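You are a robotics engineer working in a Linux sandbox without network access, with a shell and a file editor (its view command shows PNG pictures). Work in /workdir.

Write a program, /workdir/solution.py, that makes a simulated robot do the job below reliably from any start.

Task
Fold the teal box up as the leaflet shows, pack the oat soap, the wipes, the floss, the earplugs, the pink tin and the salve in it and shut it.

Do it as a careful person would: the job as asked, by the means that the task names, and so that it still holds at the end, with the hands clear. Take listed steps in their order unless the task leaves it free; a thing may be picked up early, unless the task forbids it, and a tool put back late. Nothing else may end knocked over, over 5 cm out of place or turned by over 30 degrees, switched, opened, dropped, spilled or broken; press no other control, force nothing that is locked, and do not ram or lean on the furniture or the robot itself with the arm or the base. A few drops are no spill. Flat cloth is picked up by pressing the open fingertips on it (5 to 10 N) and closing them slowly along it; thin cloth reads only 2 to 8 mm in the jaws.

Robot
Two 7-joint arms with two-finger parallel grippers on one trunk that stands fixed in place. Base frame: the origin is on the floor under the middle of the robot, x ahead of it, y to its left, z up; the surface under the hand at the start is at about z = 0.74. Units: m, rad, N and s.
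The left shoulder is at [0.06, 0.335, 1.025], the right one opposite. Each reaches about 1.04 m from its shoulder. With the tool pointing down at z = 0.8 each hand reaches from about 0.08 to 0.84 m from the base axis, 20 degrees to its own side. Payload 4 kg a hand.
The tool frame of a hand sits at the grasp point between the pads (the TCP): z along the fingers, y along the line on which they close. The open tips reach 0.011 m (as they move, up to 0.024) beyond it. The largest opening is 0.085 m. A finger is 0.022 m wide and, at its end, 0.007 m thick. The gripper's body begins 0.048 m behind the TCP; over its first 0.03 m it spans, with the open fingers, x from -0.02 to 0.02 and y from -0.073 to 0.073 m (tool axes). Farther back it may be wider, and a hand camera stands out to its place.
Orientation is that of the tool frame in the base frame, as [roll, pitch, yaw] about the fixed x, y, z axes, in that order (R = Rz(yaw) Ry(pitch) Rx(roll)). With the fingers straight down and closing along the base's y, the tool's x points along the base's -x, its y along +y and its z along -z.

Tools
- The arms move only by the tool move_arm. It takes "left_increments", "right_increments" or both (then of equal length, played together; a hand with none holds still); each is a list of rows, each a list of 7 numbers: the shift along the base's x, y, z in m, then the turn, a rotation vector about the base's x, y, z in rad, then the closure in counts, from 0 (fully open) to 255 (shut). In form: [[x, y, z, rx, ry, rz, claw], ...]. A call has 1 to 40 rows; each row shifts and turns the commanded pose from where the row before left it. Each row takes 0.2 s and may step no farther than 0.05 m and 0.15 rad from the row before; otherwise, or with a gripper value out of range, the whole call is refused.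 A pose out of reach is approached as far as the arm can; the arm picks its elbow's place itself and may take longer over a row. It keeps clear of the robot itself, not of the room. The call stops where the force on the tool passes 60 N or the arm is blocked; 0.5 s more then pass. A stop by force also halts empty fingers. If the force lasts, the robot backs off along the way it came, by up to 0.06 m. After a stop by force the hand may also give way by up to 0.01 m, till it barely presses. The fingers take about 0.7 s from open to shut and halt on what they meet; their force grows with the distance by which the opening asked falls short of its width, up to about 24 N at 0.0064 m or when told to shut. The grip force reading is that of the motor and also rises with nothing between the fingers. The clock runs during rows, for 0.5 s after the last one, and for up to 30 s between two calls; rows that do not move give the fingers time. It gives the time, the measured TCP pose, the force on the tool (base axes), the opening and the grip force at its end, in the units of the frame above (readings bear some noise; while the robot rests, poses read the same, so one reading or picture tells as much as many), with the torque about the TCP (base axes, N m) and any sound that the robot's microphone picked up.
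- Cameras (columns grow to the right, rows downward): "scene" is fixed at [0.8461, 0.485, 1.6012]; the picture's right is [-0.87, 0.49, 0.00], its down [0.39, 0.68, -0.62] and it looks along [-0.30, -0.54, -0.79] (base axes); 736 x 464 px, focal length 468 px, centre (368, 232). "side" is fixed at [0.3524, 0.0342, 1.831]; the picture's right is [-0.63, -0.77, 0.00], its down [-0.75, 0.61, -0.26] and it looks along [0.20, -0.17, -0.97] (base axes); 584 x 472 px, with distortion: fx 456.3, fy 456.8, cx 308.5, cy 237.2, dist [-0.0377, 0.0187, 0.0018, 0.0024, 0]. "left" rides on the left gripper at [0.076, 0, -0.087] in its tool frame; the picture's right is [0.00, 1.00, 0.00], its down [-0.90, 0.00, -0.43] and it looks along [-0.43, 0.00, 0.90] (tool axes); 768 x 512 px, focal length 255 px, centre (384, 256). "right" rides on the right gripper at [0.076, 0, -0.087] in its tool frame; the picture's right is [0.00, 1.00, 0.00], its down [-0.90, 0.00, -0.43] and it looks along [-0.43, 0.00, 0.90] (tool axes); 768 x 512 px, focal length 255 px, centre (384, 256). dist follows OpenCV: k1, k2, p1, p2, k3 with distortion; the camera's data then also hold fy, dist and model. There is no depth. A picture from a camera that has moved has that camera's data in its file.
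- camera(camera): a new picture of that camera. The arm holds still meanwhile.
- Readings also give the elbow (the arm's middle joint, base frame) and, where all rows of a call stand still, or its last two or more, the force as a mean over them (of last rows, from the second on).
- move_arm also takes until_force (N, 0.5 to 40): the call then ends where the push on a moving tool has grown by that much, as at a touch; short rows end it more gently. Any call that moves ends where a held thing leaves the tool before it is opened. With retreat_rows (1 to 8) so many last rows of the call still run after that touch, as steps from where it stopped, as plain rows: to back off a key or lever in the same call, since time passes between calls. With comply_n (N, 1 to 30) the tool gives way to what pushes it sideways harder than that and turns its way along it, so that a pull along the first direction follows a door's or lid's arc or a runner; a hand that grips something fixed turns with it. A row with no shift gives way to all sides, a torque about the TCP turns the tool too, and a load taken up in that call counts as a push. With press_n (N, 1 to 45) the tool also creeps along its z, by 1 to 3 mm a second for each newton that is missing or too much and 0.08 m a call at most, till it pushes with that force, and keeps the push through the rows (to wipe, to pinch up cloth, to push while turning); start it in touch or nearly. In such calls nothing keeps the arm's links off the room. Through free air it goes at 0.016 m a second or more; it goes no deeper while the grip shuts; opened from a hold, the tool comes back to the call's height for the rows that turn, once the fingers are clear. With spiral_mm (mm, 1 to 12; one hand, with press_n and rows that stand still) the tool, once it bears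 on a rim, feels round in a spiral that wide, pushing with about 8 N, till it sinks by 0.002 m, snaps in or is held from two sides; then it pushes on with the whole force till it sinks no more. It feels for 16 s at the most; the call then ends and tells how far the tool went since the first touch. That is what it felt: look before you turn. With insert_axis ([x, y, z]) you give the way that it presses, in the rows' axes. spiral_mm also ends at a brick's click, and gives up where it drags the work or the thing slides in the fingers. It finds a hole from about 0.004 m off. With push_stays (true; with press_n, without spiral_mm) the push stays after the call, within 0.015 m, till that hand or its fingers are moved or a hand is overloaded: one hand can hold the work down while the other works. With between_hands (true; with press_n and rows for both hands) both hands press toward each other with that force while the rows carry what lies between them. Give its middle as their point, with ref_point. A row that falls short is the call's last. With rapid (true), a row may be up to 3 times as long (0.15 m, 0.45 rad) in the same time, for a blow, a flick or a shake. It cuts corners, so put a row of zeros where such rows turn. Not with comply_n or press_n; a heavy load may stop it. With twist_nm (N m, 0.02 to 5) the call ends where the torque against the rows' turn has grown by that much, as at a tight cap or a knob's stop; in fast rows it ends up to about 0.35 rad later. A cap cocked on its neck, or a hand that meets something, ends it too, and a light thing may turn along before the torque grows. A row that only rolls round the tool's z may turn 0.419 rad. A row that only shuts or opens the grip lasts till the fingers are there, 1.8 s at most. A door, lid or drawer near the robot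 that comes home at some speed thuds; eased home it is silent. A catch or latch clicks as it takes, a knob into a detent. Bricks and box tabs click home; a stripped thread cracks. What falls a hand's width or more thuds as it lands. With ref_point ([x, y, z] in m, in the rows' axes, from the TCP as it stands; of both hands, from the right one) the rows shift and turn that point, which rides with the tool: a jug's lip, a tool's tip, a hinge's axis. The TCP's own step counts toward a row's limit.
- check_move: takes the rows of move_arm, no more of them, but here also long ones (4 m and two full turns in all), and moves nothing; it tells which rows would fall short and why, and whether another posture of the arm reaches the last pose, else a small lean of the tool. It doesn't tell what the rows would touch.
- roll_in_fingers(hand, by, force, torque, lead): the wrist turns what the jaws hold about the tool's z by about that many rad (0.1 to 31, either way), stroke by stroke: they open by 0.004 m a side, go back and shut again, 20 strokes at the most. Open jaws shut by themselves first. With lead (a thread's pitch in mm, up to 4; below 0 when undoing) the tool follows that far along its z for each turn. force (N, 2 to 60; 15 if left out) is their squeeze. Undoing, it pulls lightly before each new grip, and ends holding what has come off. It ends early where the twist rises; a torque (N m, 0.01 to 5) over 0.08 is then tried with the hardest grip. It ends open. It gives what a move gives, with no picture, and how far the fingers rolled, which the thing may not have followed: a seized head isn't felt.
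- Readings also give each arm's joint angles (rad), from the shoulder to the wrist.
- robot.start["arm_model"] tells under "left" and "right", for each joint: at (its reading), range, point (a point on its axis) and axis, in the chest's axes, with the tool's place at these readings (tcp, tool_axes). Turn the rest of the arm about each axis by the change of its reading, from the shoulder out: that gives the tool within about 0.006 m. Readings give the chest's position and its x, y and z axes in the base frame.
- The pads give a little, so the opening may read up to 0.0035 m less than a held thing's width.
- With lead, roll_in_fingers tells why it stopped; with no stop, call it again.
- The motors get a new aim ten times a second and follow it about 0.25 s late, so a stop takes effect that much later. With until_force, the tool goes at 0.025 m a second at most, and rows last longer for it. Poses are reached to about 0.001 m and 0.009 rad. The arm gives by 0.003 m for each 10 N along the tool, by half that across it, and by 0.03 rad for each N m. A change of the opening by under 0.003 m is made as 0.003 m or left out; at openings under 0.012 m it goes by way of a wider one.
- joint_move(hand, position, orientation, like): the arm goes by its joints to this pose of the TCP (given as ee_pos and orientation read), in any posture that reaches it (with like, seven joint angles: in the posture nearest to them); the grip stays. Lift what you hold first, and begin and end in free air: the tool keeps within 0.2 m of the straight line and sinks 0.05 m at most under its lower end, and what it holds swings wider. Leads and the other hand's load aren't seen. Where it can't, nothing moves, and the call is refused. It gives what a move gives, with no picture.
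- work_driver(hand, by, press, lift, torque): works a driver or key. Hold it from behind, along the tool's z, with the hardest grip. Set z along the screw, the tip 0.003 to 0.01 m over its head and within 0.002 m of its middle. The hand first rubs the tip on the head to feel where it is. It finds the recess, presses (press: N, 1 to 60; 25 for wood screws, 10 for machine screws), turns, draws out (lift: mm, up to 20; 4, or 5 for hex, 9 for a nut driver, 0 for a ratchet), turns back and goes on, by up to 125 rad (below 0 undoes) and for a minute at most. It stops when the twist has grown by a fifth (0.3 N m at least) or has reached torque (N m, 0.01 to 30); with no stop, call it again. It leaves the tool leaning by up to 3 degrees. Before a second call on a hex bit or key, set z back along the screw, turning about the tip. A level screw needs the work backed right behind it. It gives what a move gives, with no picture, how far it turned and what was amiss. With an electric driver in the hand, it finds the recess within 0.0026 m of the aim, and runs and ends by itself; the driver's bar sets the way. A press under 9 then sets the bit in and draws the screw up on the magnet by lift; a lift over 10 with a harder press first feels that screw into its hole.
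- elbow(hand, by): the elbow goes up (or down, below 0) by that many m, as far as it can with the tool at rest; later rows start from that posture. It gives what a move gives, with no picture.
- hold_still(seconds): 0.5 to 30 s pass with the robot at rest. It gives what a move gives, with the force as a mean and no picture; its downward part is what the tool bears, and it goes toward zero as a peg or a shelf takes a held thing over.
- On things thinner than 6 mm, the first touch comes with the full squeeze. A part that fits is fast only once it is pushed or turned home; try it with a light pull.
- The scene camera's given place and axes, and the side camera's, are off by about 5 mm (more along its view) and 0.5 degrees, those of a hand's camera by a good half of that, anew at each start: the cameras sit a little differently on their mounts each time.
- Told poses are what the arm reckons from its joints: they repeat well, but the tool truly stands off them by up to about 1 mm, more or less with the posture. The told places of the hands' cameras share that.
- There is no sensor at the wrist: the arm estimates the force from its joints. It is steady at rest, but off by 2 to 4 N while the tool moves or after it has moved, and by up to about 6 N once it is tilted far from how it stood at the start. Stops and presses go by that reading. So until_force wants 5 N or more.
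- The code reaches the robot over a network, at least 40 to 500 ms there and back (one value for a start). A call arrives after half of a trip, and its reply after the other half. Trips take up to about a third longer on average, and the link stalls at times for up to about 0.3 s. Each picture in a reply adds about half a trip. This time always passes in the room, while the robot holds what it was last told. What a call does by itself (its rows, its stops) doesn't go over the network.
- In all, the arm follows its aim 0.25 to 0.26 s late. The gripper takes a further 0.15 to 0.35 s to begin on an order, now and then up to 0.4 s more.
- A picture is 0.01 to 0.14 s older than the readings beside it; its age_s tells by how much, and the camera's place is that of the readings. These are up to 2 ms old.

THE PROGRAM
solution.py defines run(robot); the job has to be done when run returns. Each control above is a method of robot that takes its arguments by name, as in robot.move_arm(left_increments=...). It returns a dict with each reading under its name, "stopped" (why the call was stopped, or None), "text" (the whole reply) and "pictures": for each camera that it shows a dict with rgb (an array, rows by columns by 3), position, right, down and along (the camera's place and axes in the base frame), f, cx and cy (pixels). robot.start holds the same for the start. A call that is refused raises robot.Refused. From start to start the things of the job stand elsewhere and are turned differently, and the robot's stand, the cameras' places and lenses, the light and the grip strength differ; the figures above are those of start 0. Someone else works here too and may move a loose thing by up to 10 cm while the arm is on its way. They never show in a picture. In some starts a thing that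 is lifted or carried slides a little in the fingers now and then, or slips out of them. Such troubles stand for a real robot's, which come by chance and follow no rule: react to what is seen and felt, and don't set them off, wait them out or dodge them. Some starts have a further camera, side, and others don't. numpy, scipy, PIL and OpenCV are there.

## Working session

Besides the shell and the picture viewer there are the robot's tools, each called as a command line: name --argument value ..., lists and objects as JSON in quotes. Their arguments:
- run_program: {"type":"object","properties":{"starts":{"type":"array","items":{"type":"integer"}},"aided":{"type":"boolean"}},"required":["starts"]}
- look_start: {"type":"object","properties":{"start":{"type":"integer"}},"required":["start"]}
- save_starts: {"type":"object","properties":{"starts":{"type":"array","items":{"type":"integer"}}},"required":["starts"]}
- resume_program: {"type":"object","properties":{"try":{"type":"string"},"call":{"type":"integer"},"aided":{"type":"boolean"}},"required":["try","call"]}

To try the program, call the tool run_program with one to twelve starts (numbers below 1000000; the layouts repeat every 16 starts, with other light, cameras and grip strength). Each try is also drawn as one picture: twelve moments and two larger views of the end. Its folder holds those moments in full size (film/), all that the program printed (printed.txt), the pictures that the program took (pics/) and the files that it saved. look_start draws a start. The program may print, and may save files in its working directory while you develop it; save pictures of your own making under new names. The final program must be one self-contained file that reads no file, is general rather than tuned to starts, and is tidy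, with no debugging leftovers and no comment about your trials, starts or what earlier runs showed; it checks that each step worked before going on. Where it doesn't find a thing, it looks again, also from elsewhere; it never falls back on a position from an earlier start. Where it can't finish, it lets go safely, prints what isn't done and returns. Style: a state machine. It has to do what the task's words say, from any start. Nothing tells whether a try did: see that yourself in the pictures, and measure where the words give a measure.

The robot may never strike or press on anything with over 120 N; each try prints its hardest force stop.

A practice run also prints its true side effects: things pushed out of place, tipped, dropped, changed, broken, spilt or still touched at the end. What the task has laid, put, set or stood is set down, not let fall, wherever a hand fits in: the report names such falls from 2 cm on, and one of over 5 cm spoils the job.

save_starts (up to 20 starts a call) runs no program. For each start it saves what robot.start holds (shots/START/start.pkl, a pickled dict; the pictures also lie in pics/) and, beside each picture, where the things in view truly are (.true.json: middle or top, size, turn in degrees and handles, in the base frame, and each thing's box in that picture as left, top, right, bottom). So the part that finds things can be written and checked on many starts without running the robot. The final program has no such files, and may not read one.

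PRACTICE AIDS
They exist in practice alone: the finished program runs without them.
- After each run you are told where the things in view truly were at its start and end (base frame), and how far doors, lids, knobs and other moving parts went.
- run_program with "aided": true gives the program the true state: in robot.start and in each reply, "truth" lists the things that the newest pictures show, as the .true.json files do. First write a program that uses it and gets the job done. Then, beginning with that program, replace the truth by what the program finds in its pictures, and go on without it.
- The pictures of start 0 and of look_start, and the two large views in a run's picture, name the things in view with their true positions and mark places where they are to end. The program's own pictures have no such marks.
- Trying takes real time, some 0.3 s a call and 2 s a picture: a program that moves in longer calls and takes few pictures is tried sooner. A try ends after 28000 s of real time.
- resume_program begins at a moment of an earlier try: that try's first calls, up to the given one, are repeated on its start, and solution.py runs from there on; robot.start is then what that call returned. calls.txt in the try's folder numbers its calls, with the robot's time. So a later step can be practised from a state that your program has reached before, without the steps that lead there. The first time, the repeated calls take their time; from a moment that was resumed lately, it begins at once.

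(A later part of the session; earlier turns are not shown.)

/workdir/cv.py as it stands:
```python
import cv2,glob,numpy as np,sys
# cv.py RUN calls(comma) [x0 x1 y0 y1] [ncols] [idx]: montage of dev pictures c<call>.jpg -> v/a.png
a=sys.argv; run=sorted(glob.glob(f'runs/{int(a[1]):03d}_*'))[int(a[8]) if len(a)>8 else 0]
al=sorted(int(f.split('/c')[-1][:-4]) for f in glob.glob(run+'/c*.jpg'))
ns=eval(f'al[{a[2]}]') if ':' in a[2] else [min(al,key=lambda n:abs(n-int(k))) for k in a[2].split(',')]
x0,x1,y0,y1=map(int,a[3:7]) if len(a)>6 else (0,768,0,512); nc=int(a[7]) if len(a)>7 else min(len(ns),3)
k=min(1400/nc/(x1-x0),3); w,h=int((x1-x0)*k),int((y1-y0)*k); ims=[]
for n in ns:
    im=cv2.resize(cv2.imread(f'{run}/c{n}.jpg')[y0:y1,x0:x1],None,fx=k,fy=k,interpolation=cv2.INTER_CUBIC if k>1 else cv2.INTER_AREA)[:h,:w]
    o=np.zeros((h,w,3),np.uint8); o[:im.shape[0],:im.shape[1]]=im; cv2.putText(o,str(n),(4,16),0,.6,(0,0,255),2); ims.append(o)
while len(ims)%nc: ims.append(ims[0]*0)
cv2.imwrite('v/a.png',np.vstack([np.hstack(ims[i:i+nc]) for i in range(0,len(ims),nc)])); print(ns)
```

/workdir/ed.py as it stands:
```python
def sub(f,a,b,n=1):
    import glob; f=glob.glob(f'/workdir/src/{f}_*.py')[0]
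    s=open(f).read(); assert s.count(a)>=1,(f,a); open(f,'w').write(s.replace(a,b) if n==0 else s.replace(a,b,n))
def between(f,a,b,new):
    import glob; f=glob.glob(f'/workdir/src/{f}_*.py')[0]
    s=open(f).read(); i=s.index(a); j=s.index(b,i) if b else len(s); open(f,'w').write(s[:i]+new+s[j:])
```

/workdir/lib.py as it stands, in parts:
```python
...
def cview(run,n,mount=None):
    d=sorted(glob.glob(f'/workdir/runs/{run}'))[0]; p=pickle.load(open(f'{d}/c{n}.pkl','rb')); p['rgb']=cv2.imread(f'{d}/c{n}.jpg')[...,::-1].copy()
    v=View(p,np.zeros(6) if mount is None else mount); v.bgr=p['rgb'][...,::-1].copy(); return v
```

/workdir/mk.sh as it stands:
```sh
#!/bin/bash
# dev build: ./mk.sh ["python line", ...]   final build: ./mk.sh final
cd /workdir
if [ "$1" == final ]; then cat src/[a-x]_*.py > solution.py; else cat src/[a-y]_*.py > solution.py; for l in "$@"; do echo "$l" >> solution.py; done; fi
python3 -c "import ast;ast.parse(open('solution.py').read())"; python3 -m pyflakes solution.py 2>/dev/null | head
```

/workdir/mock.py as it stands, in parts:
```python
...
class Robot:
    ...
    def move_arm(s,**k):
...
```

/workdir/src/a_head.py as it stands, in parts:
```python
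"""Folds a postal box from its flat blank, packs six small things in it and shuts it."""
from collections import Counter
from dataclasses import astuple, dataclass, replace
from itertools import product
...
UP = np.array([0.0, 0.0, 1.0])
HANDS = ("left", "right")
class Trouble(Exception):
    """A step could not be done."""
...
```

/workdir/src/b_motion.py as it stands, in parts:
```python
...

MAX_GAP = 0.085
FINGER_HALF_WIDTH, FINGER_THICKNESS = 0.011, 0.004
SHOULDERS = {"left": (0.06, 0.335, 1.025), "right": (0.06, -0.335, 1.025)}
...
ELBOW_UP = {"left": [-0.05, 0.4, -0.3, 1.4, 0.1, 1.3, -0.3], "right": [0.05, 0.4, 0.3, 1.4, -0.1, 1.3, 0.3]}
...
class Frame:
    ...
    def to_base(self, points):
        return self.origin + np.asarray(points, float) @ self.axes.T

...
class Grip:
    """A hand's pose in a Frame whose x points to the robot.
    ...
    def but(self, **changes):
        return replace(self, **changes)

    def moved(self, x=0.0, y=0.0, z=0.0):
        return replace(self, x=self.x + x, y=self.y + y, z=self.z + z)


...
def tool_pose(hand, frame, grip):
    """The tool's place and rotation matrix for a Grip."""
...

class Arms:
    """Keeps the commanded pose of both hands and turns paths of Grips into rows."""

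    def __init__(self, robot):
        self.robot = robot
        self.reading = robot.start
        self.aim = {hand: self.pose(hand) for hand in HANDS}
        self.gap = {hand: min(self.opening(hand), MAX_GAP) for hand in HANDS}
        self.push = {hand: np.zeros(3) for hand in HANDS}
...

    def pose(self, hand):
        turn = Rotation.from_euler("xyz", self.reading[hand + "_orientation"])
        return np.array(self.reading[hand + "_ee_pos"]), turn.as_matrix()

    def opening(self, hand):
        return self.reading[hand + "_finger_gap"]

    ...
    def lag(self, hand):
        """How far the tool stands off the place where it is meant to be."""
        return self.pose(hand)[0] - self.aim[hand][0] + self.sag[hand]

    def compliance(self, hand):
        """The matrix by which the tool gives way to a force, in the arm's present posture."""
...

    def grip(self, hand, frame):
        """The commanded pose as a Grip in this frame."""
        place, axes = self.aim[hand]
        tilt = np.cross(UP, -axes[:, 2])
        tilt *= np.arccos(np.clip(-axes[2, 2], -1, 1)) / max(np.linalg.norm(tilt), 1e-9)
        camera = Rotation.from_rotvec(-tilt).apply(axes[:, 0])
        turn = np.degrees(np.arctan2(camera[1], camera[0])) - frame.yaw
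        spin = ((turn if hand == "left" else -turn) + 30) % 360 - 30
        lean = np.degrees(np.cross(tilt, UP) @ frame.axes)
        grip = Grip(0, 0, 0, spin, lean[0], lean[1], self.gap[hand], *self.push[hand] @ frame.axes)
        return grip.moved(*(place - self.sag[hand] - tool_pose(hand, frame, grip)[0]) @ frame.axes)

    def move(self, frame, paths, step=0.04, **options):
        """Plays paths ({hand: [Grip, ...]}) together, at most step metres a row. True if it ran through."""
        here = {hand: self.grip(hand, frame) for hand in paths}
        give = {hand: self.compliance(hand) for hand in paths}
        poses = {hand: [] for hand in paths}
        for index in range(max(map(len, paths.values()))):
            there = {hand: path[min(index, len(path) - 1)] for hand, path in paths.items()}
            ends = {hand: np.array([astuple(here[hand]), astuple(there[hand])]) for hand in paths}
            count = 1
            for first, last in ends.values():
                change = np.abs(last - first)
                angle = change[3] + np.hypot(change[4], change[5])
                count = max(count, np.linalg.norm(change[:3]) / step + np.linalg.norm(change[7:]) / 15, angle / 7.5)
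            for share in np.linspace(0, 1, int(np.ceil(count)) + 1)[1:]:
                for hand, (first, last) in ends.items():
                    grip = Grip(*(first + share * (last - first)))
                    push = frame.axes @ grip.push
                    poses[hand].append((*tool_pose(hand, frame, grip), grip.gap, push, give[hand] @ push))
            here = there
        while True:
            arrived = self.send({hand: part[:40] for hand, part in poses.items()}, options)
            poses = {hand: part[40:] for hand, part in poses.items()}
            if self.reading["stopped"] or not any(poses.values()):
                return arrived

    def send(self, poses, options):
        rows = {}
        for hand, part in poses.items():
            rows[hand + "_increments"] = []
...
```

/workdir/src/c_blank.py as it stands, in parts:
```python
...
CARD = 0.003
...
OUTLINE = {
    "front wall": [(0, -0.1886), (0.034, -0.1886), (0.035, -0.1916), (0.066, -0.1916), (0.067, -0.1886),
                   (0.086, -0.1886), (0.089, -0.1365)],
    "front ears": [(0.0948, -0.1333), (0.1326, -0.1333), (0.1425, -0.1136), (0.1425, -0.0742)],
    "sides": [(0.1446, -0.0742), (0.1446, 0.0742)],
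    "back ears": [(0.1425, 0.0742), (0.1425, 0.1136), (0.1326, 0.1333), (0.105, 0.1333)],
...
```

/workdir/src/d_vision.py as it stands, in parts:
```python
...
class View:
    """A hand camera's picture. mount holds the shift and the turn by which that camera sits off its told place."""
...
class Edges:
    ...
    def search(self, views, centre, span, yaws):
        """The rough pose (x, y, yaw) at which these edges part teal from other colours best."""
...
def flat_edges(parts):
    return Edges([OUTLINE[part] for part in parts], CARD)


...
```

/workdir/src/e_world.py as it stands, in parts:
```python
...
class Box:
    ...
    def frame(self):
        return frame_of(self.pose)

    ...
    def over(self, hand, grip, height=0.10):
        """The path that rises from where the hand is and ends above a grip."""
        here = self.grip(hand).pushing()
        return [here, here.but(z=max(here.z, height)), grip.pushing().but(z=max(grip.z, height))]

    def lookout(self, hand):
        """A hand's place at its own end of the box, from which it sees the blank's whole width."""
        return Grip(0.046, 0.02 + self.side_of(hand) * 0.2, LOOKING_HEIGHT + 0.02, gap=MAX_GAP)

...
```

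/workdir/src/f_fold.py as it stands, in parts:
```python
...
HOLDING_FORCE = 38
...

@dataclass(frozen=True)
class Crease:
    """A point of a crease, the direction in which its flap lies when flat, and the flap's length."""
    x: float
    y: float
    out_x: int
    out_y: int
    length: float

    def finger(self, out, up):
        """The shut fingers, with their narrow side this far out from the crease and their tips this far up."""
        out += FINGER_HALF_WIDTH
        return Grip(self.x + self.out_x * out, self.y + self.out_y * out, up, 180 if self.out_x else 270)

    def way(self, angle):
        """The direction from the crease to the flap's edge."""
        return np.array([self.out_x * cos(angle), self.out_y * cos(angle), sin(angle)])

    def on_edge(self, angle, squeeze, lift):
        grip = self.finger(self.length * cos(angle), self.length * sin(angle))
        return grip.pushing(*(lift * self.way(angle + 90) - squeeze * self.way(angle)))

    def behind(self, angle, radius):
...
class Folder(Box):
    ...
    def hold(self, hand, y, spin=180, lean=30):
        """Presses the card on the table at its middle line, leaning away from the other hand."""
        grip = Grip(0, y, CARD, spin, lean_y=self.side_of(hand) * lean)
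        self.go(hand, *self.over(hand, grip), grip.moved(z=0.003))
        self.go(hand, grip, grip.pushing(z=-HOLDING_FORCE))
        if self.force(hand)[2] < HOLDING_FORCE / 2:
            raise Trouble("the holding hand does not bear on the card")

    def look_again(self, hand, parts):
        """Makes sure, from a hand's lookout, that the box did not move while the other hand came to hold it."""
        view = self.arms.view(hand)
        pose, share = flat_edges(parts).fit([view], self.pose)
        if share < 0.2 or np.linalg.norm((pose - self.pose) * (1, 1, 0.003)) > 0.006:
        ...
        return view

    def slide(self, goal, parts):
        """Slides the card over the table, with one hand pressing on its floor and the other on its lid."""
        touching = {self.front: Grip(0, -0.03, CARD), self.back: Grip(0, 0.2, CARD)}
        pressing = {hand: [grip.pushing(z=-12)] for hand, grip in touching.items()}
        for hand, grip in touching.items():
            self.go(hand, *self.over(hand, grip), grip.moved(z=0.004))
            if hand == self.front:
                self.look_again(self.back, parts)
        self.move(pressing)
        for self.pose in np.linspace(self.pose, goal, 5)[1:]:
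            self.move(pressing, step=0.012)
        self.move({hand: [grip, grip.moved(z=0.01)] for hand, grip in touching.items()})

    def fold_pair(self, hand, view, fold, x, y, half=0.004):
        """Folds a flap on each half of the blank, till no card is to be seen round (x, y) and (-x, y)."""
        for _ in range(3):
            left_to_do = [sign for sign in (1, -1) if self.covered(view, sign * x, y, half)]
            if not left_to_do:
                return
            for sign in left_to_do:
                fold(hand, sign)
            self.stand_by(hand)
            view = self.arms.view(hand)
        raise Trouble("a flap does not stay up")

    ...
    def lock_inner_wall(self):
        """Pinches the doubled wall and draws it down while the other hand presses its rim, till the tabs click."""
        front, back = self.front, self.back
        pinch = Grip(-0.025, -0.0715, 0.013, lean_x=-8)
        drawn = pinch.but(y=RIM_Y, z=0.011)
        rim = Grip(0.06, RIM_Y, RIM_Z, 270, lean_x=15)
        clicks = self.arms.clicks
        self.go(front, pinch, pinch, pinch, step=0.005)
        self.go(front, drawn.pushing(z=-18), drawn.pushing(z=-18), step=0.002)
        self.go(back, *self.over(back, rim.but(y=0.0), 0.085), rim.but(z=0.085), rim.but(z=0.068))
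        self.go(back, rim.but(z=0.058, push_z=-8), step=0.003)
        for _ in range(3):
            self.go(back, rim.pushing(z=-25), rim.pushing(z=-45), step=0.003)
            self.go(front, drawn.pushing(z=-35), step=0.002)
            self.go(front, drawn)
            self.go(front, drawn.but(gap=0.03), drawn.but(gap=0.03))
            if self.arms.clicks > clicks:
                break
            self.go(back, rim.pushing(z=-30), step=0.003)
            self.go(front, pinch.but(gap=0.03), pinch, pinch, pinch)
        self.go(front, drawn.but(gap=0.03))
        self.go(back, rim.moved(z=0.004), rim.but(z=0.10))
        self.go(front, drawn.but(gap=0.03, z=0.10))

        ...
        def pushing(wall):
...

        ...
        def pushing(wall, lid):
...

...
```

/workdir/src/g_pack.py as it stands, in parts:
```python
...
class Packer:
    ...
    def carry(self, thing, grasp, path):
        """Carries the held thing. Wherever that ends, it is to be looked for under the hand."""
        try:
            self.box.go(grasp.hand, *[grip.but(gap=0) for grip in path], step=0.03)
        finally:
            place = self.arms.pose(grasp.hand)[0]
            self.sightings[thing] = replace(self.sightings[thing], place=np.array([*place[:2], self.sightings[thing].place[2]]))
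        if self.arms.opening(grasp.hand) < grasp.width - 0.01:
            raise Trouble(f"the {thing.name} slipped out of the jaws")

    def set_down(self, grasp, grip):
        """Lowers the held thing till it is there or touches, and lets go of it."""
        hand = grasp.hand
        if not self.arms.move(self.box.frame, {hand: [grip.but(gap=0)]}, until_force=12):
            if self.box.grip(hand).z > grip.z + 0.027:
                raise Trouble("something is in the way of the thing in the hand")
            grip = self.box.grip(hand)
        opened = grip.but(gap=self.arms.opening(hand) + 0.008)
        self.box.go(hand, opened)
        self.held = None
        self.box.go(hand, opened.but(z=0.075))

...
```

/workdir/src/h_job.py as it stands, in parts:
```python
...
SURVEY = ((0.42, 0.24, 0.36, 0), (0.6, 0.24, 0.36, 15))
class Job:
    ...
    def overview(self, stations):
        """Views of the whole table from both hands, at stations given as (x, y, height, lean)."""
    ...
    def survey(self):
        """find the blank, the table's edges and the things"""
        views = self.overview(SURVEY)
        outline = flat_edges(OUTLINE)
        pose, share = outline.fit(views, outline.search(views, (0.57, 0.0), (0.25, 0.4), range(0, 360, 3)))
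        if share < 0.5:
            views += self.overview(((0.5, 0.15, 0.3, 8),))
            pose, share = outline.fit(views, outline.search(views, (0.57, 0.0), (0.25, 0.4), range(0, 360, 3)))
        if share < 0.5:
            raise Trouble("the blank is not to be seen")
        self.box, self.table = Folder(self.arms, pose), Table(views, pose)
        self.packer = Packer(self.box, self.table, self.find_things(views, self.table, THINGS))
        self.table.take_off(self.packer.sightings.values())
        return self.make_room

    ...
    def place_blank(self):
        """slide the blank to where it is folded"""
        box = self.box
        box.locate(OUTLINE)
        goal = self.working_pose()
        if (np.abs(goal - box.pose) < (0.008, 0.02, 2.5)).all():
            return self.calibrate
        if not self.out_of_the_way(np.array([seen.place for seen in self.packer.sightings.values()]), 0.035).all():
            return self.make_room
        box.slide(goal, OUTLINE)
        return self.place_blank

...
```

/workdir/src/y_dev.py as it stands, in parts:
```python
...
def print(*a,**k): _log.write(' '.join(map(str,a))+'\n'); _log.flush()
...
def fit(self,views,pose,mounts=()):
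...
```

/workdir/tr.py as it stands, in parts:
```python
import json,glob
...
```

View /workdir/v/a.png

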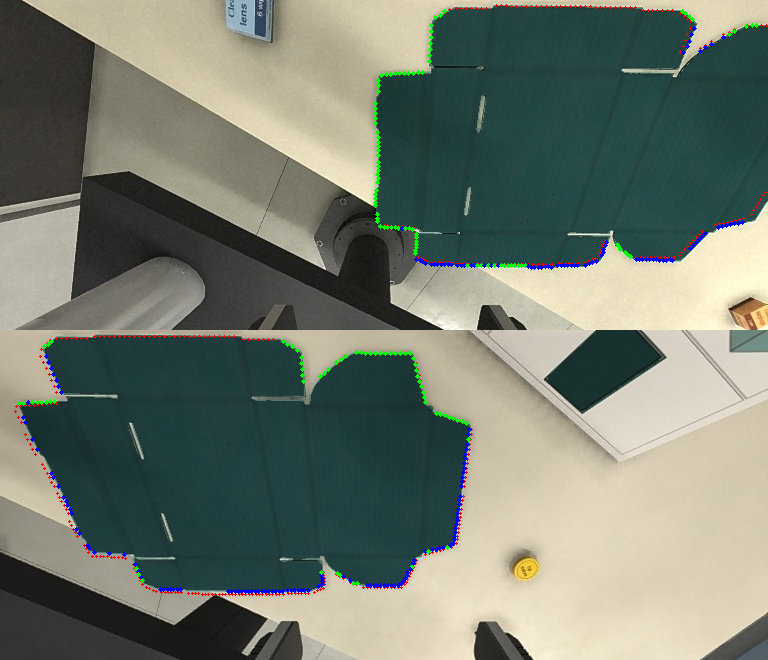

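```bash
cd /workdir && awk '/046_start12/,/046_start14/' /tmp/l46 | awk '/== front_wall call 136/,/== front_wall call 201/' | cut -c1-170; echo; awk '/046_start2/,/046_start8/' /tmp/l46 | awk '/== place_blank/,/== sides/' | cut -c1-170 | head -70
```

```text
== front_wall call 136 t 262 (569,079) 179 lbe=90 lfe=89 ls=66 rbe=90 rfe=90 rs=64
 # fit 2 [0.5671 0.0771 178.9356] 1.0 err [1.9 0.9] -0.1
 140 hold:3 r e[0 0 0] F[-1 1 1] g0 (569,078) 179 lbe=90 lfe=89 ls=66 rbe=90 rfe=89 rs=64
 141 hold:4 r e[0 0 -1] F[-3 -1 34] g0 (569,078) 179 lbe=90 lfe=89 ls=66 rbe=90 rfe=89 rs=64
 # fit 1 [0.5645 0.0779 179.5464] 0.36 err [4.5 0.1] 0.5
 # covered 0 -0.183 1.0 
 143 raise_flap:8 l e[0 0 0] F[0 -1 5] g0 (569,078) 179 lbe=90 ls=66 rbe=90 rs=64
 144 raise_flap:12 l e[1 -2 -2] F[0 -19 6] g0 r e[0 0 -1] F[-3 7 34] g0 (568,078) 179 iw=21 lbe=90 ls=66 rbe=90 rs=64 wt=15
 145 raise_flap:15 l e[4 -2 -8] F[0 -4 2] g0 (568,078) 179 fw=3 iw=89 lbe=90 rbe=90 rfe=89 rs=64 wt=12
 146 raise_flap:17 l e[0 1 -1] F[1 0 1] g0 r e[0 0 -1] F[-2 -1 34] g0 (568,078) 179 iw=44 lbe=90 ls=66 rbe=90 rfe=89 rs=64 wt=2
 147 raise_front_wall:14 l e[0 1 0] F[-1 0 -1] g26 (568,078) 179 iw=44 lbe=90 ls=66 rbe=90 rs=64 wt=2
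 148 raise_front_wall:15 l e[-1 0 0] F[-1 -2 -1] g3 (568,078) 179 iw=44 lbe=90 ls=66 rbe=90 rs=64 wt=2
 149 raise_front_wall:18 l e[-1 0 0] F[-1 -1 2] g3 (568,078) 179 fw=43 iw=32 lbe=90 ls=66 rbe=90 rs=64
 150 raise_front_wall:19 l e[0 0 -1] F[-1 0 -2] g30 (568,078) 179 fw=38 iw=34 lbe=90 ls=66 rbe=90 rs=64
 151 raise_front_wall:20 l e[0 -1 -1] F[-1 0 -1] g30 (568,078) 179 fw=38 iw=34 lbe=90 ls=66 rbe=90 rs=64
 152 stand_sides_upright:5 l e[0 0 -1] F[1 1 -2] g0 (568,078) 179 fw=38 lbe=90 lfe=89 ls=66 rbe=90 rfe=89 rs=90
 153 stand_sides_upright:6 l e[-1 0 -1] F[1 -1 -1] g0 (568,078) 179 fw=38 lbe=90 lfe=89 ls=66 rbe=90 rfe=89 rs=78
 154 stand_sides_upright:5 l e[-1 0 0] F[-2 1 2] g0 (568,078) 179 fw=38 lbe=90 lfe=89 ls=92 rbe=90 rfe=89 rs=78
 155 stand_sides_upright:6 l e[0 0 -1] F[0 -1 0] g0 (568,078) 179 fw=38 lbe=90 lfe=89 ls=78 rbe=90 rfe=89 rs=78
 156 stand_sides_upright:7 l e[1 0 -1] F[0 -1 0] g0 (568,078) 179 iw=34 lbe=90 ls=78 rbe=90 rfe=89 rs=78
 157 stand_sides_upright:9 r e[0 -1 0] F[0 0 1] g85 (568,078) 179 fw=37 iw=34 lbe=90 ls=78 rbe=90 rs=78
 158 stand_sides_upright:11 r e[1 1 1] F[0 0 2] g85 (568,078) 179 fw=37 iw=34 lbe=90 ls=78 rbe=89 rs=78
 159 stand_sides_upright:11 r e[0 0 2] F[1 1 5] g77 (568,078) 179 fw=37 iw=34 lbe=90 ls=82 rbe=89 rs=83
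 160 stand_sides_upright:11 r e[0 0 2] F[0 1 4] g69 (568,078) 179 fw=37 iw=34 lbe=90 ls=88 rbe=90 rs=89
 161 stand_sides_upright:11 r e[2 1 -3] F[0 0 10] g71 (568,078) 179 fw=37 iw=34 lbe=90 ls=92 rbe=89 rs=92
 162 roll_inner_wall:10 l e[0 0 -1] F[0 -1 0] g0 (568,078) 179 fw=37 iw=34 lbe=90 lfe=89 rbe=89 rs=92
 163 roll_inner_wall:11 l e[-1 0 0] F[0 -2 2] g40 (568,078) 179 fw=83 iw=85 lbe=90 lfe=90 ls=92 rbe=89 wt=10
 164 roll_inner_wall:12 l e[-1 2 3] F[1 0 6] g37 (568,078) 179 fw=84 iw=119 lbe=90 lfe=90 rbe=89 rfe=90 wt=12
 165 roll_inner_wall:13 l e[0 1 0] F[-1 2 0] g28 (568,078) 179 fw=90 iw=140 lbe=89 lfe=90 rbe=88 rfe=90 wt=10
 166 lock_inner_wall:7 l e[0 -1 2] F[2 0 6] g14 (568,078) 179 fw=91 iw=130 lbe=89 lfe=90 rbe=88 rfe=90 wt=42
 167 lock_inner_wall:8 l e[0 -1 3] F[2 0 23] g9 (568,078) 179 fw=91 iw=123 lbe=89 lfe=90 rbe=88 rfe=90 wt=56
 >> 168 move_arm stopped in row 3 (right hand): the held thing left the tool; the commanded pose is now the measured one
 168 lock_inner_wall:9 r e[0 0 0] F[1 0 0] g47 (568,079) 179 fw=90 iw=121 lbe=89 lfe=90 ls=92 rbe=88 rfe=90 wt=59
While about to raise the front wall, roll it over the ears and lock its tabs: a hand did not get where it was sent: stopped in row 3 (right hand): the held thing left the
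== front_wall call 172 t 354 [0.584, 0.094, 0.912] 178.0 t27 fw=90 iw=121 lbe=90 lfe=90 ls=89 rbe=44 rfe=90 wt=41
 >> 173 move_arm heard: thud
 # fit 2 [0.5878 0.0947 175.6683] 0.06 err [-14.4 7.3] -12.3
 # fit 2 [0.5731 0.1018 187.6067] 0.75 err [1.1 1.1] -0.4
 # fit 2 [0.5729 0.1018 187.6483] 1.0 err [1.2 1.] -0.4
 179 hold:3 r e[0 0 0] F[-1 0 1] g0 (574,103) -172 fw=50 iw=76 lbe=89 ls=78 rbe=44 rfe=88 rs=78
 180 hold:4 r e[1 0 -2] F[-2 1 34] g0 (574,103) -172 fw=50 iw=76 lbe=89 ls=78 rbe=44 rfe=88 rs=78
 # fit 1 [0.5713 0.1021 188.0968] 0.38 err [2.8 0.5] 0.1
 # covered 0 -0.183 0.0 
 182 stand_sides_upright:5 l e[1 1 -1] F[1 -1 -1] g0 (574,103) -172 fw=50 iw=76 lbe=89 ls=78 rbe=44 rfe=88 rs=89
 183 stand_sides_upright:6 l e[0 0 -1] F[0 -1 0] g0 (574,103) -172 fw=50 iw=76 lbe=89 ls=78 rbe=44 rfe=88 rs=78
 184 stand_sides_upright:5 l e[-1 0 1] F[-5 0 0] g0 (574,103) -172 fw=50 iw=76 lbe=89 lfe=89 ls=92 rbe=44 rs=78
 185 stand_sides_upright:6 l e[1 0 0] F[2 1 -1] g0 (574,103) -172 fw=50 iw=76 lbe=89 lfe=89 ls=78 rbe=44 rs=78
 186 stand_sides_upright:7 l e[1 0 0] F[1 1 -2] g0 (574,103) -172 fw=50 iw=76 lbe=89 ls=78 rbe=44 rs=78 wt=29
 187 stand_sides_upright:9 r e[0 0 0] F[-1 -1 1] g85 (574,103) -172 fw=50 iw=76 lbe=89 ls=78 rbe=44 rs=78 wt=29
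 188 stand_sides_upright:11 r e[0 -1 0] F[0 0 2] g85 (575,103) -172 fw=50 iw=76 lbe=89 ls=78 rbe=44 rs=78 wt=29
 189 stand_sides_upright:11 r e[0 -1 1] F[0 0 3] g78 (576,103) -172 fw=50 iw=76 lbe=89 ls=83 rbe=44 rs=78 wt=29
 190 stand_sides_upright:11 r e[0 0 1] F[0 -1 3] g70 (577,103) -172 fw=50 iw=76 lbe=89 ls=87 rbe=44 rs=78 wt=29
 191 stand_sides_upright:11 r e[1 1 -5] F[0 1 8] g71 (58,103) -172 fw=50 iw=76 lbe=88 ls=92 rbe=44 rs=78 wt=29
 192 roll_inner_wall:10 l e[0 0 0] F[1 0 -1] g0 (58,103) -172 fw=50 iw=76 lbe=88 lfe=89 rbe=44 rs=78 wt=29
 193 roll_inner_wall:11 l e[0 0 -1] F[-1 0 1] g40 (58,103) -172 fw=50 iw=76 lbe=88 lfe=89 rbe=44 rfe=88 wt=29
 194 roll_inner_wall:12 l e[0 -4 12] F[6 -9 21] g38 (581,103) -172 fw=34 iw=90 lbe=88 lfe=89 rbe=44 rfe=90 wt=38
 195 roll_inner_wall:13 l e[-6 -5 28] F[9 -12 45] g31 (587,095) -173.0 t1 bw=-1 fw=30 iw=75 lbe=90 lfe=88 rbe=44 rfe=87 wt=54
 196 lock_inner_wall:7 l e[-6 -6 31] F[9 -13 49] g19 (588,095) -173.0 t1 bw=-1 fw=28 iw=71 lbe=90 lfe=88 rbe=44 rfe=87 wt=58
 >> 197 move_arm stopped in row 3 (left hand): the force on the tool passed its limit at 65 N (the readings are from after the stop); the commanded pose is now the measur
 197 lock_inner_wall:8 l e[0 0 0] F[3 -3 5] g4 (596,052) -172.0 t1 iw=74 lbe=92 lfe=88 rbe=45 rs=78 wt=22
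While about to raise the front wall, roll it over the ears and lock its tabs: a hand did not get where it was sent: stopped in row 3 (left hand): the force on the tool pa
== front_wall call 201 t 409 [0.593, 0.075, 0.837] -171.0 t25 fw=22 iw=27 lbe=89 lfe=88 ls=78 rfe=87 rs=74 wt=18

== place_blank call 63 t 118 (486,-002) 146 
 # fit 2 [0.4861 0.0045 146.8685] 0.83 err [3.4 -5.5] 0.9
 67 slide:5 l e[0 1 0] F[-2 1 -1] g0 (486,-002) 146 
 # fit 1 [0.4855 0.0042 146.8952] 0.69 err [3.9 -4.9] 0.9
 69 slide:5 r e[0 0 -1] F[0 1 0] g0 (486,-002) 146 
 70 slide:8 l e[1 0 0] F[-3 0 11] g0 r e[1 0 0] F[2 1 11] g0 (486,-002) 146 
 71 slide:10 l e[0 4 0] F[-2 6 11] g0 r e[4 2 0] F[7 4 11] g0 (494,01) 151 
 72 slide:10 l e[0 3 -1] F[-4 5 12] g0 r e[4 2 -1] F[6 4 12] g0 (504,026) 157 
 73 slide:10 l e[1 3 -1] F[0 6 9] g0 r e[3 1 -1] F[7 4 11] g0 (514,041) 162 
 74 slide:10 l e[1 3 0] F[1 5 9] g0 r e[4 1 -1] F[6 4 11] g0 (524,057) 168 
 75 slide:11 l e[0 1 0] F[-1 2 0] g0 r e[0 0 -1] F[1 2 -1] g0 (525,058) 168 
== place_blank call 75 t 136 (525,058) 168 
 # fit 2 [0.5229 0.0642 168.2809] 0.88 err [3.3 -5.6] 0.3
 # fit 2 [0.5234 0.0643 168.3164] 0.83 err [2.8 -5.9] 0.3
 82 slide:5 l e[1 0 -1] F[-1 2 -1] g0 (525,058) 168 
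 # fit 1 [0.5229 0.0639 168.3264] 0.68 err [3.3 -5.4] 0.3
 84 slide:5 r e[0 0 -1] F[1 2 -1] g0 (525,058) 168 
 >> 85 move_arm stopped in row 1 (right hand): the force on the tool passed its limit at 60 N (the readings are from after the stop); the commanded pose is now the measur
 85 slide:8 l e[0 0 0] F[0 1 1] g0 r e[0 0 0] F[2 3 1] g0 (525,059) 168 
While about to slide the blank to where it is folded: a hand did not get where it was sent: stopped in row 1 (right hand): the force on the tool passed its limit at 60 N 
== place_blank call 89 t 157 (525,059) 168 
 # fit 2 [0.5235 0.0647 168.3973] 0.86 err [2.7 -5.3] 0.4
 93 slide:5 l e[-1 1 0] F[0 2 0] g0 (525,059) 168 
 # fit 1 [0.5232 0.0644 168.3668] 0.7 err [2.9 -4.9] 0.4
 95 slide:5 r e[0 0 0] F[1 1 -2] g0 (525,059) 168 
 96 slide:8 l e[1 0 0] F[0 2 10] g0 r e[1 1 0] F[0 3 8] g0 (525,059) 168 
 97 slide:10 l e[-1 2 -1] F[-4 4 11] g0 r e[4 2 0] F[6 4 11] g0 (526,06) 169 
 98 slide:10 l e[-1 1 0] F[-6 4 8] g0 r e[5 2 0] F[6 4 11] g0 (526,063) 170 
 99 slide:10 l e[-1 2 -1] F[-3 4 11] g0 r e[5 2 0] F[7 3 11] g0 (526,066) 172 
 100 slide:10 l e[-1 1 0] F[-3 5 9] g0 r e[5 1 0] F[6 3 12] g0 (527,07) 174 
 101 slide:11 l e[0 0 0] F[0 1 -1] g0 r e[0 1 1] F[1 2 -2] g0 (527,071) 174 
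== place_blank call 101 t 171 (527,071) 174 
 # fit 2 [0.5242 0.0759 174.4164] 0.85 err [3.3 -4.6] 0.4
 105 slide:5 l e[0 1 0] F[-1 1 1] g0 (527,071) 174 
 # fit 1 [0.5237 0.0756 174.4658] 0.7 err [3.7 -4.2] 0.5
 107 slide:5 r e[0 0 -1] F[1 1 0] g0 (527,071) 174 
 108 slide:8 l e[0 0 0] F[-2 0 9] g0 r e[0 0 0] F[1 0 10] g0 (527,071) 174 
 109 slide:10 l e[-2 1 0] F[-3 2 11] g0 r e[4 1 0] F[6 3 14] g0 (527,071) 174 
 110 slide:10 l e[-2 1 -1] F[-3 4 11] g0 r e[5 1 -1] F[7 2 12] g0 (527,071) 174 
 111 slide:10 l e[-2 1 0] F[-4 3 9] g0 r e[5 1 0] F[7 3 11] g0 (526,072) 175 
 112 slide:10 l e[-2 1 0] F[-4 3 9] g0 r e[5 0 0] F[8 3 13] g0 (526,073) 176 
 113 slide:11 l e[0 1 0] F[-2 2 -1] g0 r e[0 0 0] F[0 2 -2] g0 (526,074) 176 
== place_blank call 113 t 186 (526,074) 176 
 # fit 2 [0.5243 0.0792 176.8488] 0.84 err [2. -5.1] 0.8
 117 slide:5 l e[0 0 -1] F[-1 2 0] g0 (526,074) 176 
 # fit 1 [0.5237 0.0787 176.958] 0.7 err [2.5 -4.6] 1.0
 119 slide:5 r e[0 0 0] F[0 1 -3] g0 (526,074) 176 
 120 slide:8 l e[2 0 0] F[1 2 12] g0 r e[1 1 0] F[1 2 8] g0 (526,074) 176 
 121 slide:10 l e[0 0 0] F[-1 1 11] g0 r e[2 1 0] F[3 2 10] g0 (526,074) 176 
 122 slide:10 l e[-1 0 0] F[-3 2 11] g0 r e[4 1 0] F[6 3 12] g0 (526,074) 176 
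 123 slide:10 l e[-2 0 -1] F[-4 2 10] g0 r e[5 1 0] F[8 2 12] g0 (526,074) 177 
 124 slide:10 l e[-2 0 0] F[-4 3 9] g0 r e[5 1 -1] F[9 2 12] g0 (526,074) 177 
 125 slide:11 l e[1 0 -1] F[0 2 0] g0 r e[0 0 0] F[2 0 -2] g0 (526,074) 177 
== place_blank call 125 t 201 (526,074) 177 
 # fit 2 [0.5234 0.0799 177.7657] 0.83 err [2.9 -5.8] 0.8
== calibrate call 128 t 204 (526,074) 177 
 # fit 8 [0.5258 0.0758 177.3879] 1.0 err [0.3 -1.8] 0.4 [-0.1 -0.1 -7.5 1.6 -0.1 -0.5] [2.2 -1. 0.6 1. -0.2 6.2]
== sides call 140 t 218 (526,074) 177 
```

```bash
cd /workdir && ls runs/046_start2 | grep -v '^c[0-9]'; sed -n 80,90p runs/046_start2/calls.txt | cut -c1-600; cat runs/046_start2/printed.txt | tail -20 | cut -c1-300
```

```text
calls.txt
film
film.png
log.txt
pics
printed.txt
solution.py
states.pkl
80 143.0 s camera
81 143.3 s camera
82 146.5 s move_arm
83 146.6 s camera
84 149.3 s move_arm
85 150.3 s move_arm
86 151.2 s move_arm
87 153.8 s move_arm
88 154.7 s move_arm
89 156.6 s move_arm
90 159.4 s move_arm
```

```bash
cd /workdir && awk '/046_start2/,/046_start8/' /tmp/l46 | grep -n -B3 -A3 '>> 85' | cut -c1-400; grep -n ">> 8[5-9]" runs/046_start2/log.txt | cut -c1-500; python3 cv.py 46 77,78,83,91 0 768 0 400 2 4
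```

```text
64- 82 slide:5 l e[1 0 -1] F[-1 2 -1] g0 (525,058) 168 
65- # fit 1 [0.5229 0.0639 168.3264] 0.68 err [3.3 -5.4] 0.3
66- 84 slide:5 r e[0 0 -1] F[1 2 -1] g0 (525,058) 168 
67: >> 85 move_arm stopped in row 1 (right hand): the force on the tool passed its limit at 60 N (the readings are from after the stop); the commanded pose is now the measured one
68- 85 slide:8 l e[0 0 0] F[0 1 1] g0 r e[0 0 0] F[2 3 1] g0 (525,059) 168 
69-While about to slide the blank to where it is folded: a hand did not get where it was sent: stopped in row 1 (right hand): the force on the tool passed its limit at 60 N (the readings are from after the stop); the comman
70-== place_blank call 89 t 157 (525,059) 168 
66:  >> 85 move_arm stops so far: 1, the hardest at 60 N
67:  >> 85 move_arm stopped in row 1 (right hand): the force on the tool passed its limit at 60 N (the readings are from after the stop); the commanded pose is now the measured one
70:  >> 86 move_arm stops so far: 1, the hardest at 60 N
71:  >> 87 move_arm stops so far: 1, the hardest at 60 N
72:  >> 88 move_arm stops so far: 1, the hardest at 60 N
73:  >> 89 move_arm stops so far: 1, the hardest at 60 N
[77, 78, 83, 91]
```

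View /workdir/v/a.png

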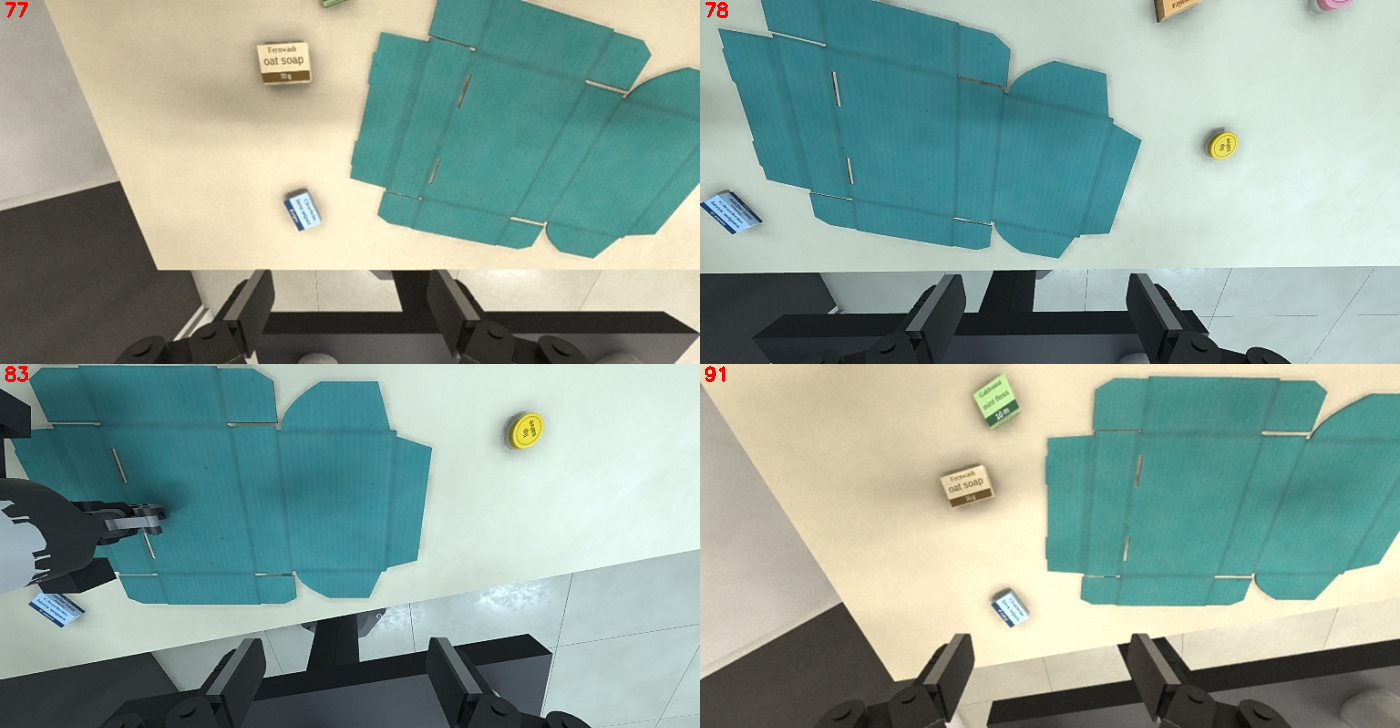

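```bash
cd /workdir && cat > t4.py <<'E'
from lib import *
e=flat_edges(OUTLINE)
T={0:(.527,.05,168),1:(.478,-.006,22),2:(.486,0,146),8:(.479,.195,149),12:(.643,-.008,173),14:(.466,-.009,210)}
for s in T:
    run=f'046_start{s}'; M={h:np.zeros(6) for h in HANDS}
    vs=[cview(run,n,M[h]) for n,h in ((4,'left'),(5,'right'),(7,'left'),(8,'right'))]
    p,q=e.fit(vs,np.array(T[s],float)); print(s,p-T[s],round(q,2))
    p,q=e.fit(vs,p,list(M.values())); print('  cal',p-T[s],round(q,2),[(m*1000).round(1) for m in M.values()])
    L=[l for l in open(f'runs/{run}/log.txt') if l.startswith('== place_blank')][0].split(); n=int(L[3])
    ws=[cview(run,n+2,M['left']),cview(run,n+3,M['right'])]
    for w in (ws,ws[:1],ws[1:]):
        p2,q=e.fit(w,p); print('  look',p2-T[s],round(q,2))
    print('  ',[l[l.index('err'):-1] for l in open(f'runs/{run}/log.txt') if '# fit 8' in l])
E
python3 t4.py
```

```text
0 [ 0.0016 -0.0004 -0.0549] 0.99
  cal [ 0.0025 -0.0024 -0.053 ] 1.0 [array([-2.6,  2.5, -1.8, -4.5, -3.1,  5.3]), array([ 2.5, -1.4, -0.3, -0.7, -0.6,  0.2])]
  look [ 0.0023 -0.0031 -0.134 ] 0.89
  look [ 0.0023 -0.0026 -0.113 ] 0.64
  look [ 0.0022 -0.0034 -0.1464] 0.89
   ['err [-0.5  1.3] -0.2 [-2.2  3.  -0.7 -6.2 -6.7  9.5] [ 0.4  1.   1.  -2.9 -1.7  0.2]']
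1 [0.0003 0.0043 0.2181] 0.93
  cal [-0.0035  0.0014 -0.0677] 0.99 [array([-3.9,  2.4, -3.8,  2. ,  2.6,  2.6]), array([ 3.9,  2.1,  0.6, -4.7,  1. , -2.4])]
  look [-0.0023  0.0005 -0.0678] 1.0
  look [-0.0022  0.0005 -0.1008] 0.99
  look [-0.0024  0.0002  0.0315] 0.64
   []
2 [-0.0026  0.0029  0.8702] 0.99
  cal [-0.001  -0.0025  0.5296] 1.0 [array([-3.9,  1. , -7.4,  1.4,  6.3,  1.1]), array([ 3.9,  0.1, -0.2,  0. ,  1.5,  6.4])]
  look [-0.0013 -0.001   0.4583] 0.89
  look [-0.0006 -0.0011  0.4634] 0.68
  look [-0.0019 -0.0008  0.4981] 0.82
   ['err [ 0.3 -1.8] 0.4 [-0.1 -0.1 -7.5  1.6 -0.1 -0.5] [ 2.2 -1.   0.6  1.  -0.2  6.2]']
8 [-0.0029 -0.0005  0.038 ] 0.95
  cal [-0.0028  0.002  -0.1135] 1.0 [array([-0.6, -1.1,  1. ,  0.3, -3. , -1.2]), array([ 0.6,  0.9,  0.1, -3.1, -3.5,  0.2])]
  look [ 0.0002  0.0013 -0.1264] 0.87
  look [-0.0001  0.002  -0.1615] 0.7
  look [ 0.0006  0.0007 -0.2004] 0.83
   ['err [0.2 1.1] -0.5 [ 1.8 -2.5  1.9  2.9 -1.5  2.6] [ 2.2  2.3 -0.8 -0.2 -2.   3.7]']
12 [ 0.0011 -0.0005 -0.2825] 0.94
  cal [ 0.0035 -0.002  -0.1192] 1.0 [array([-1.6,  0.7, -1.1,  1.6, -1.2,  1.4]), array([ 1.6, -1.2, -0.9,  4.3,  1.8,  0.9])]
  look [ 0.0029 -0.0017 -0.0667] 0.84
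  look [ 0.0026 -0.0014 -0.0604] 0.67
  look [ 0.0034 -0.0024 -0.0788] 0.81
   ['err [0.9 0.5] 0.4 [-1.2  1.4 -0.3 -3.4 -3.7  5.2] [ 1.5  0.3  2.4 -1.3 -2.8  2.5]']
14 [-0.0021 -0.0054  0.7983] 0.73
  cal [-0.0022 -0.0016  0.1713] 1.0 [array([-1.9, -1.7,  1.9,  2.1, -4.2,  1.8]), array([ 1.9,  3. , -4.8, -2.3, -2.3, -2.4])]
  look [-0.0004 -0.002   0.1446] 0.84
  look [-0.0011 -0.0016  0.1532] 0.67
  look [ 0.0006 -0.0022  0.1713] 0.83
   []
```

```bash
cd /workdir && cat > /tmp/e.py <<'E'
import sys; sys.path.insert(0,'/workdir')
from ed import *
sub('a','from collections import Counter\n','import re\nfrom collections import Counter\n')
between('b','class Arms:','    def pose(self, hand):','''@dataclass(frozen=True)
class Aim:
    """What a hand is told: a pose, an opening, a push, and how far past the pose it has to aim for that push."""
    place: np.ndarray
    axes: np.ndarray
    gap: float
    push: np.ndarray
    sag: np.ndarray


class Arms:
    """Keeps the commanded pose of both hands and turns paths of Grips into rows."""

    def __init__(self, robot):
        self.robot = robot
        self.reading = robot.start
        self.aim = {hand: self.at_rest(hand, min(self.opening(hand), MAX_GAP)) for hand in HANDS}
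        self.model = robot.start["arm_model"]
        self.mounts = {hand: np.zeros(6) for hand in HANDS}
        self.clicks = 0

''')
sub('b','''        return self.pose(hand)[0] - self.aim[hand][0] + self.sag[hand]
''','''        return self.pose(hand)[0] - self.aim[hand].place

    def at_rest(self, hand, gap):
        """The aim that keeps a hand where it stands."""
        return Aim(*self.pose(hand), gap, np.zeros(3), np.zeros(3))
''')
between('b','    def grip(self, hand, frame):',None,'''    def grip(self, hand, frame):
        """The commanded pose as a Grip in this frame."""
        aim = self.aim[hand]
        tilt = np.cross(UP, -aim.axes[:, 2])
        tilt *= np.arccos(np.clip(-aim.axes[2, 2], -1, 1)) / max(np.linalg.norm(tilt), 1e-9)
        camera = Rotation.from_rotvec(-tilt).apply(aim.axes[:, 0])
        turn = np.degrees(np.arctan2(camera[1], camera[0])) - frame.yaw
        spin = ((turn if hand == "left" else -turn) + 30) % 360 - 30
        lean = np.degrees(np.cross(tilt, UP) @ frame.axes)
        grip = Grip(0, 0, 0, spin, lean[0], lean[1], aim.gap, *aim.push @ frame.axes)
        return grip.moved(*(aim.place - tool_pose(hand, frame, grip)[0]) @ frame.axes)

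    def rows_along(self, frame, paths, step):
        """The hands' aims along paths ({hand: [Grip, ...]}) that they follow together, at most step metres apart."""
        here = {hand: self.grip(hand, frame) for hand in paths}
        give = {hand: self.compliance(hand) for hand in paths}
        rows = []
        for index in range(max(map(len, paths.values()))):
            there = {hand: path[min(index, len(path) - 1)] for hand, path in paths.items()}
            ends = {hand: np.array([astuple(here[hand]), astuple(there[hand])]) for hand in paths}
            count = 1
            for first, last in ends.values():
                change = np.abs(last - first)
                angle = change[3] + np.hypot(change[4], change[5])
                count = max(count, np.linalg.norm(change[:3]) / step + np.linalg.norm(change[7:]) / 15, angle / 7.5)
            for share in np.linspace(0, 1, int(np.ceil(count)) + 1)[1:]:
                rows.append({})
                for hand, (first, last) in ends.items():
                    grip = Grip(*(first + share * (last - first)))
                    push = frame.axes @ grip.push
                    rows[-1][hand] = Aim(*tool_pose(hand, frame, grip), grip.gap, push, give[hand] @ push)
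            here = there
        return rows

    def send(self, rows, options):
        """One call of move_arm. True if it ran through and the hands reached every row."""
        increments = {hand + "_increments": [] for hand in rows[0]}
        for row in rows:
            for hand, aim in row.items():
                last, self.aim[hand] = self.aim[hand], aim
                shift = aim.place + aim.sag - last.place - last.sag
                turn = Rotation.from_matrix(aim.axes @ last.axes.T).as_rotvec()
                closure = np.clip(255 * (1 - aim.gap / MAX_GAP), 0, 255)
                increments[hand + "_increments"].append([float(value) for value in (*shift, *turn, closure)])
        self.reading = self.robot.move_arm(**increments, **options)
        self.clicks += self.reading["text"].count("click")
        fell_short = bool(self.reading["stopped"]) or "out of reach" in self.reading["text"]
        if fell_short:
            for hand in HANDS if self.reading["stopped"] else rows[0]:
                self.aim[hand] = self.at_rest(hand, self.aim[hand].gap)
        return not fell_short

    def move(self, frame, paths, step=0.04, carrying=False, **options):
        """Plays paths. True if the hands arrived.

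        Jaws that come off the card count as having lost a held thing: unless they carry one, they go on.
        """
        rows, before = self.rows_along(frame, paths, step), dict(self.aim)
        arrived, goes_on = True, 0 if carrying else 2
        while rows:
            arrived, stopped = self.send(rows[:MAX_ROWS], options), self.reading["stopped"]
            emptied = re.search(r"row (\\d+).*held thing left", stopped or "")
            if emptied and goes_on:
                rows, goes_on = [before | row for row in rows[max(int(emptied[1]) - 2, 0):]], goes_on - 1
            else:
                rows = [] if stopped else rows[MAX_ROWS:]
        return arrived

    def go(self, frame, paths, **options):
        """Like move, but the hands have to arrive. On the way they may fall short at the edge of their reach."""
        if self.move(frame, paths, **options):
            return
        ends = {hand: path[-1:] for hand, path in paths.items()}
        if self.reading["stopped"] or not self.move(frame, ends, **options):
            raise Trouble("a hand did not get where it was sent: " + (self.reading["stopped"] or "out of reach"))

    def unwind(self, hand, frame, grip):
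        """Goes to a grip by the joints, into a posture in which the wrist can turn far both ways."""
        place, axes = tool_pose(hand, frame, grip)
        self.reading = self.robot.joint_move(hand=hand, position=place.tolist(), like=ELBOW_UP[hand],
                                             orientation=Rotation.from_matrix(axes).as_euler("xyz").tolist())
        self.aim[hand] = self.at_rest(hand, self.aim[hand].gap)

    def view(self, hand):
        """A picture from a hand. It rests in free air then, so most of its lag is an error of the aim."""
        self.aim[hand] = replace(self.aim[hand], place=self.aim[hand].place + 0.6 * self.lag(hand))
        return View(self.robot.camera(camera=hand)["pictures"][hand], self.mounts[hand])
''')
sub('b','MAX_GAP = 0.085\n','MAX_ROWS, MAX_GAP = 40, 0.085\n')
sub('g','for grip in path], step=0.03)','for grip in path], step=0.03, carrying=True)')
sub('g','{hand: [grip.but(gap=0)]}, until_force=12)','{hand: [grip.but(gap=0)]}, carrying=True, until_force=12)')
sub('e','Grip(0.046, 0.02 + self.side_of','Grip(0.035, 0.02 + self.side_of')
between('f','    def slide(self','    def fold_pair','''    def slide(self, goal, near_edge):
        """Slides the blank over the table, with the hands pressing on it as far apart as the table bears it."""
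        touching = {}
        for hand, places in ((self.front, (-0.16, -0.1, -0.03)), (self.back, (0.29, 0.24, 0.19))):
            borne = [y for y in places if self.frame.to_base([0, y, 0])[0] > near_edge + 0.04]
            touching[hand] = grip = Grip(0, (borne or places[-1:])[0], CARD)
            self.go(hand, *self.over(hand, grip), grip.moved(z=0.004))
            if hand == self.front:
                self.look_again(self.back, OUTLINE)
        pressing = {hand: [grip.pushing(z=-12)] for hand, grip in touching.items()}
        self.move({hand: [grip, grip.pushing(z=-6), *pressing[hand]] for hand, grip in touching.items()}, step=0.002)
        for self.pose in np.linspace(self.pose, goal, 5)[1:]:
            self.move(pressing, step=0.012)
        self.move({hand: [grip, grip.moved(z=0.01)] for hand, grip in touching.items()})

''')
sub('f','''        self.go(hand, grip, grip.pushing(z=-HOLDING_FORCE))''','''        self.go(hand, grip, grip.pushing(z=-6), grip.pushing(z=-HOLDING_FORCE), step=0.002)''')
sub('f','''        self.go(back, *self.over(back, rim.but(y=0.0), 0.085), rim.but(z=0.085), rim.but(z=0.068))
''','''        on_ears = self.grip(back).pushing()
        self.go(back, on_ears, on_ears.but(gap=0.078))
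        self.go(back, on_ears.but(gap=0.078, z=0.085), rim.but(y=0.0, z=0.085), rim.but(z=0.085), rim.but(z=0.068))
''')
sub('h','box.slide(goal, OUTLINE)','box.slide(goal, self.table.near)')
between('h','        pose, share = outline.fit(views, outline.search','        self.box, self.table =','''        pose, share = outline.fit(views, outline.search(views, (0.57, 0.0), (0.25, 0.4), range(0, 360, 3)))
        if share < 0.4:
            views = self.overview(((0.5, 0.15, 0.3, 8), *SURVEY))
            pose, share = outline.fit(views, outline.search(views, (0.57, 0.0), (0.25, 0.4), range(0, 360, 3)))
        if share < 0.4:
            raise Trouble("the blank is not to be seen")
        pose, _ = outline.fit(views, pose, list(self.arms.mounts.values()))
''')
sub('h','< (0.008, 0.02, 2.5)','< (0.008, 0.02, 3)')
E
python3 /tmp/e.py && ./mk.sh && grep -n "self.gap\|self.push\[\|self.sag\|resume" src/[a-x]*.py; cat mock.py | head -40
```

```text
import pickle,numpy as np,os,sys,json,glob
from scipy.spatial.transform import Rotation as R
os.makedirs('/tmp/mock',exist_ok=True); src=open('/workdir/solution.py').read(); os.chdir('/tmp/mock')
class Robot:
    class Refused(Exception): pass
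    def __init__(s):
        s.start=pickle.load(open('/workdir/shots/13/start.pkl','rb')); s.r=dict(s.start)
        s.start['truth']=[dict(name='teal box',centre=[.581,.1,.741],yaw=-177,tilt=0)]; s.r['truth']=s.start['truth']; s.r['text']=''; s.r['stopped']=None
    def move_arm(s,**k):
        s.r=dict(s.r); n=set()
        for h in ('left','right'):
            rows=k.get(h+'_increments')
            if rows is None: continue
            assert 1<=len(rows)<=40; n.add(len(rows))
            p=np.array(s.r[h+'_ee_pos']); o=R.from_euler('xyz',s.r[h+'_orientation'])
            for r in rows:
                assert np.linalg.norm(r[:3])<=.05 and np.linalg.norm(r[3:6])<=.15 and 0<=r[6]<=255,r
                p=p+r[:3]; o=R.from_rotvec(r[3:6])*o
                d=np.linalg.norm(p-o.as_matrix()[:,2]*.3095-[.06,.335 if h=='left' else -.335,1.025])
                if d>.73: print('MOCK reach',h,round(d,3),p.round(3))
            s.r[h+'_ee_pos']=list(p); s.r[h+'_orientation']=list(o.as_euler('xyz')); s.r[h+'_finger_gap']=.085*(1-r[6]/255)
        assert len(n)==1
        s.r['clock']+=.5+.2*max(n); return s.r
    def camera(s,camera): return s.r
    def hold_still(s,seconds): return s.r
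g={'__name__':'<run_path>'}; exec(compile(src,'solution.py','exec'),g)
g['Arms'].force=lambda self,h:-self.push[h]
g['run'](Robot()); print('mock ok',open('log.txt').read()[-200:])
```

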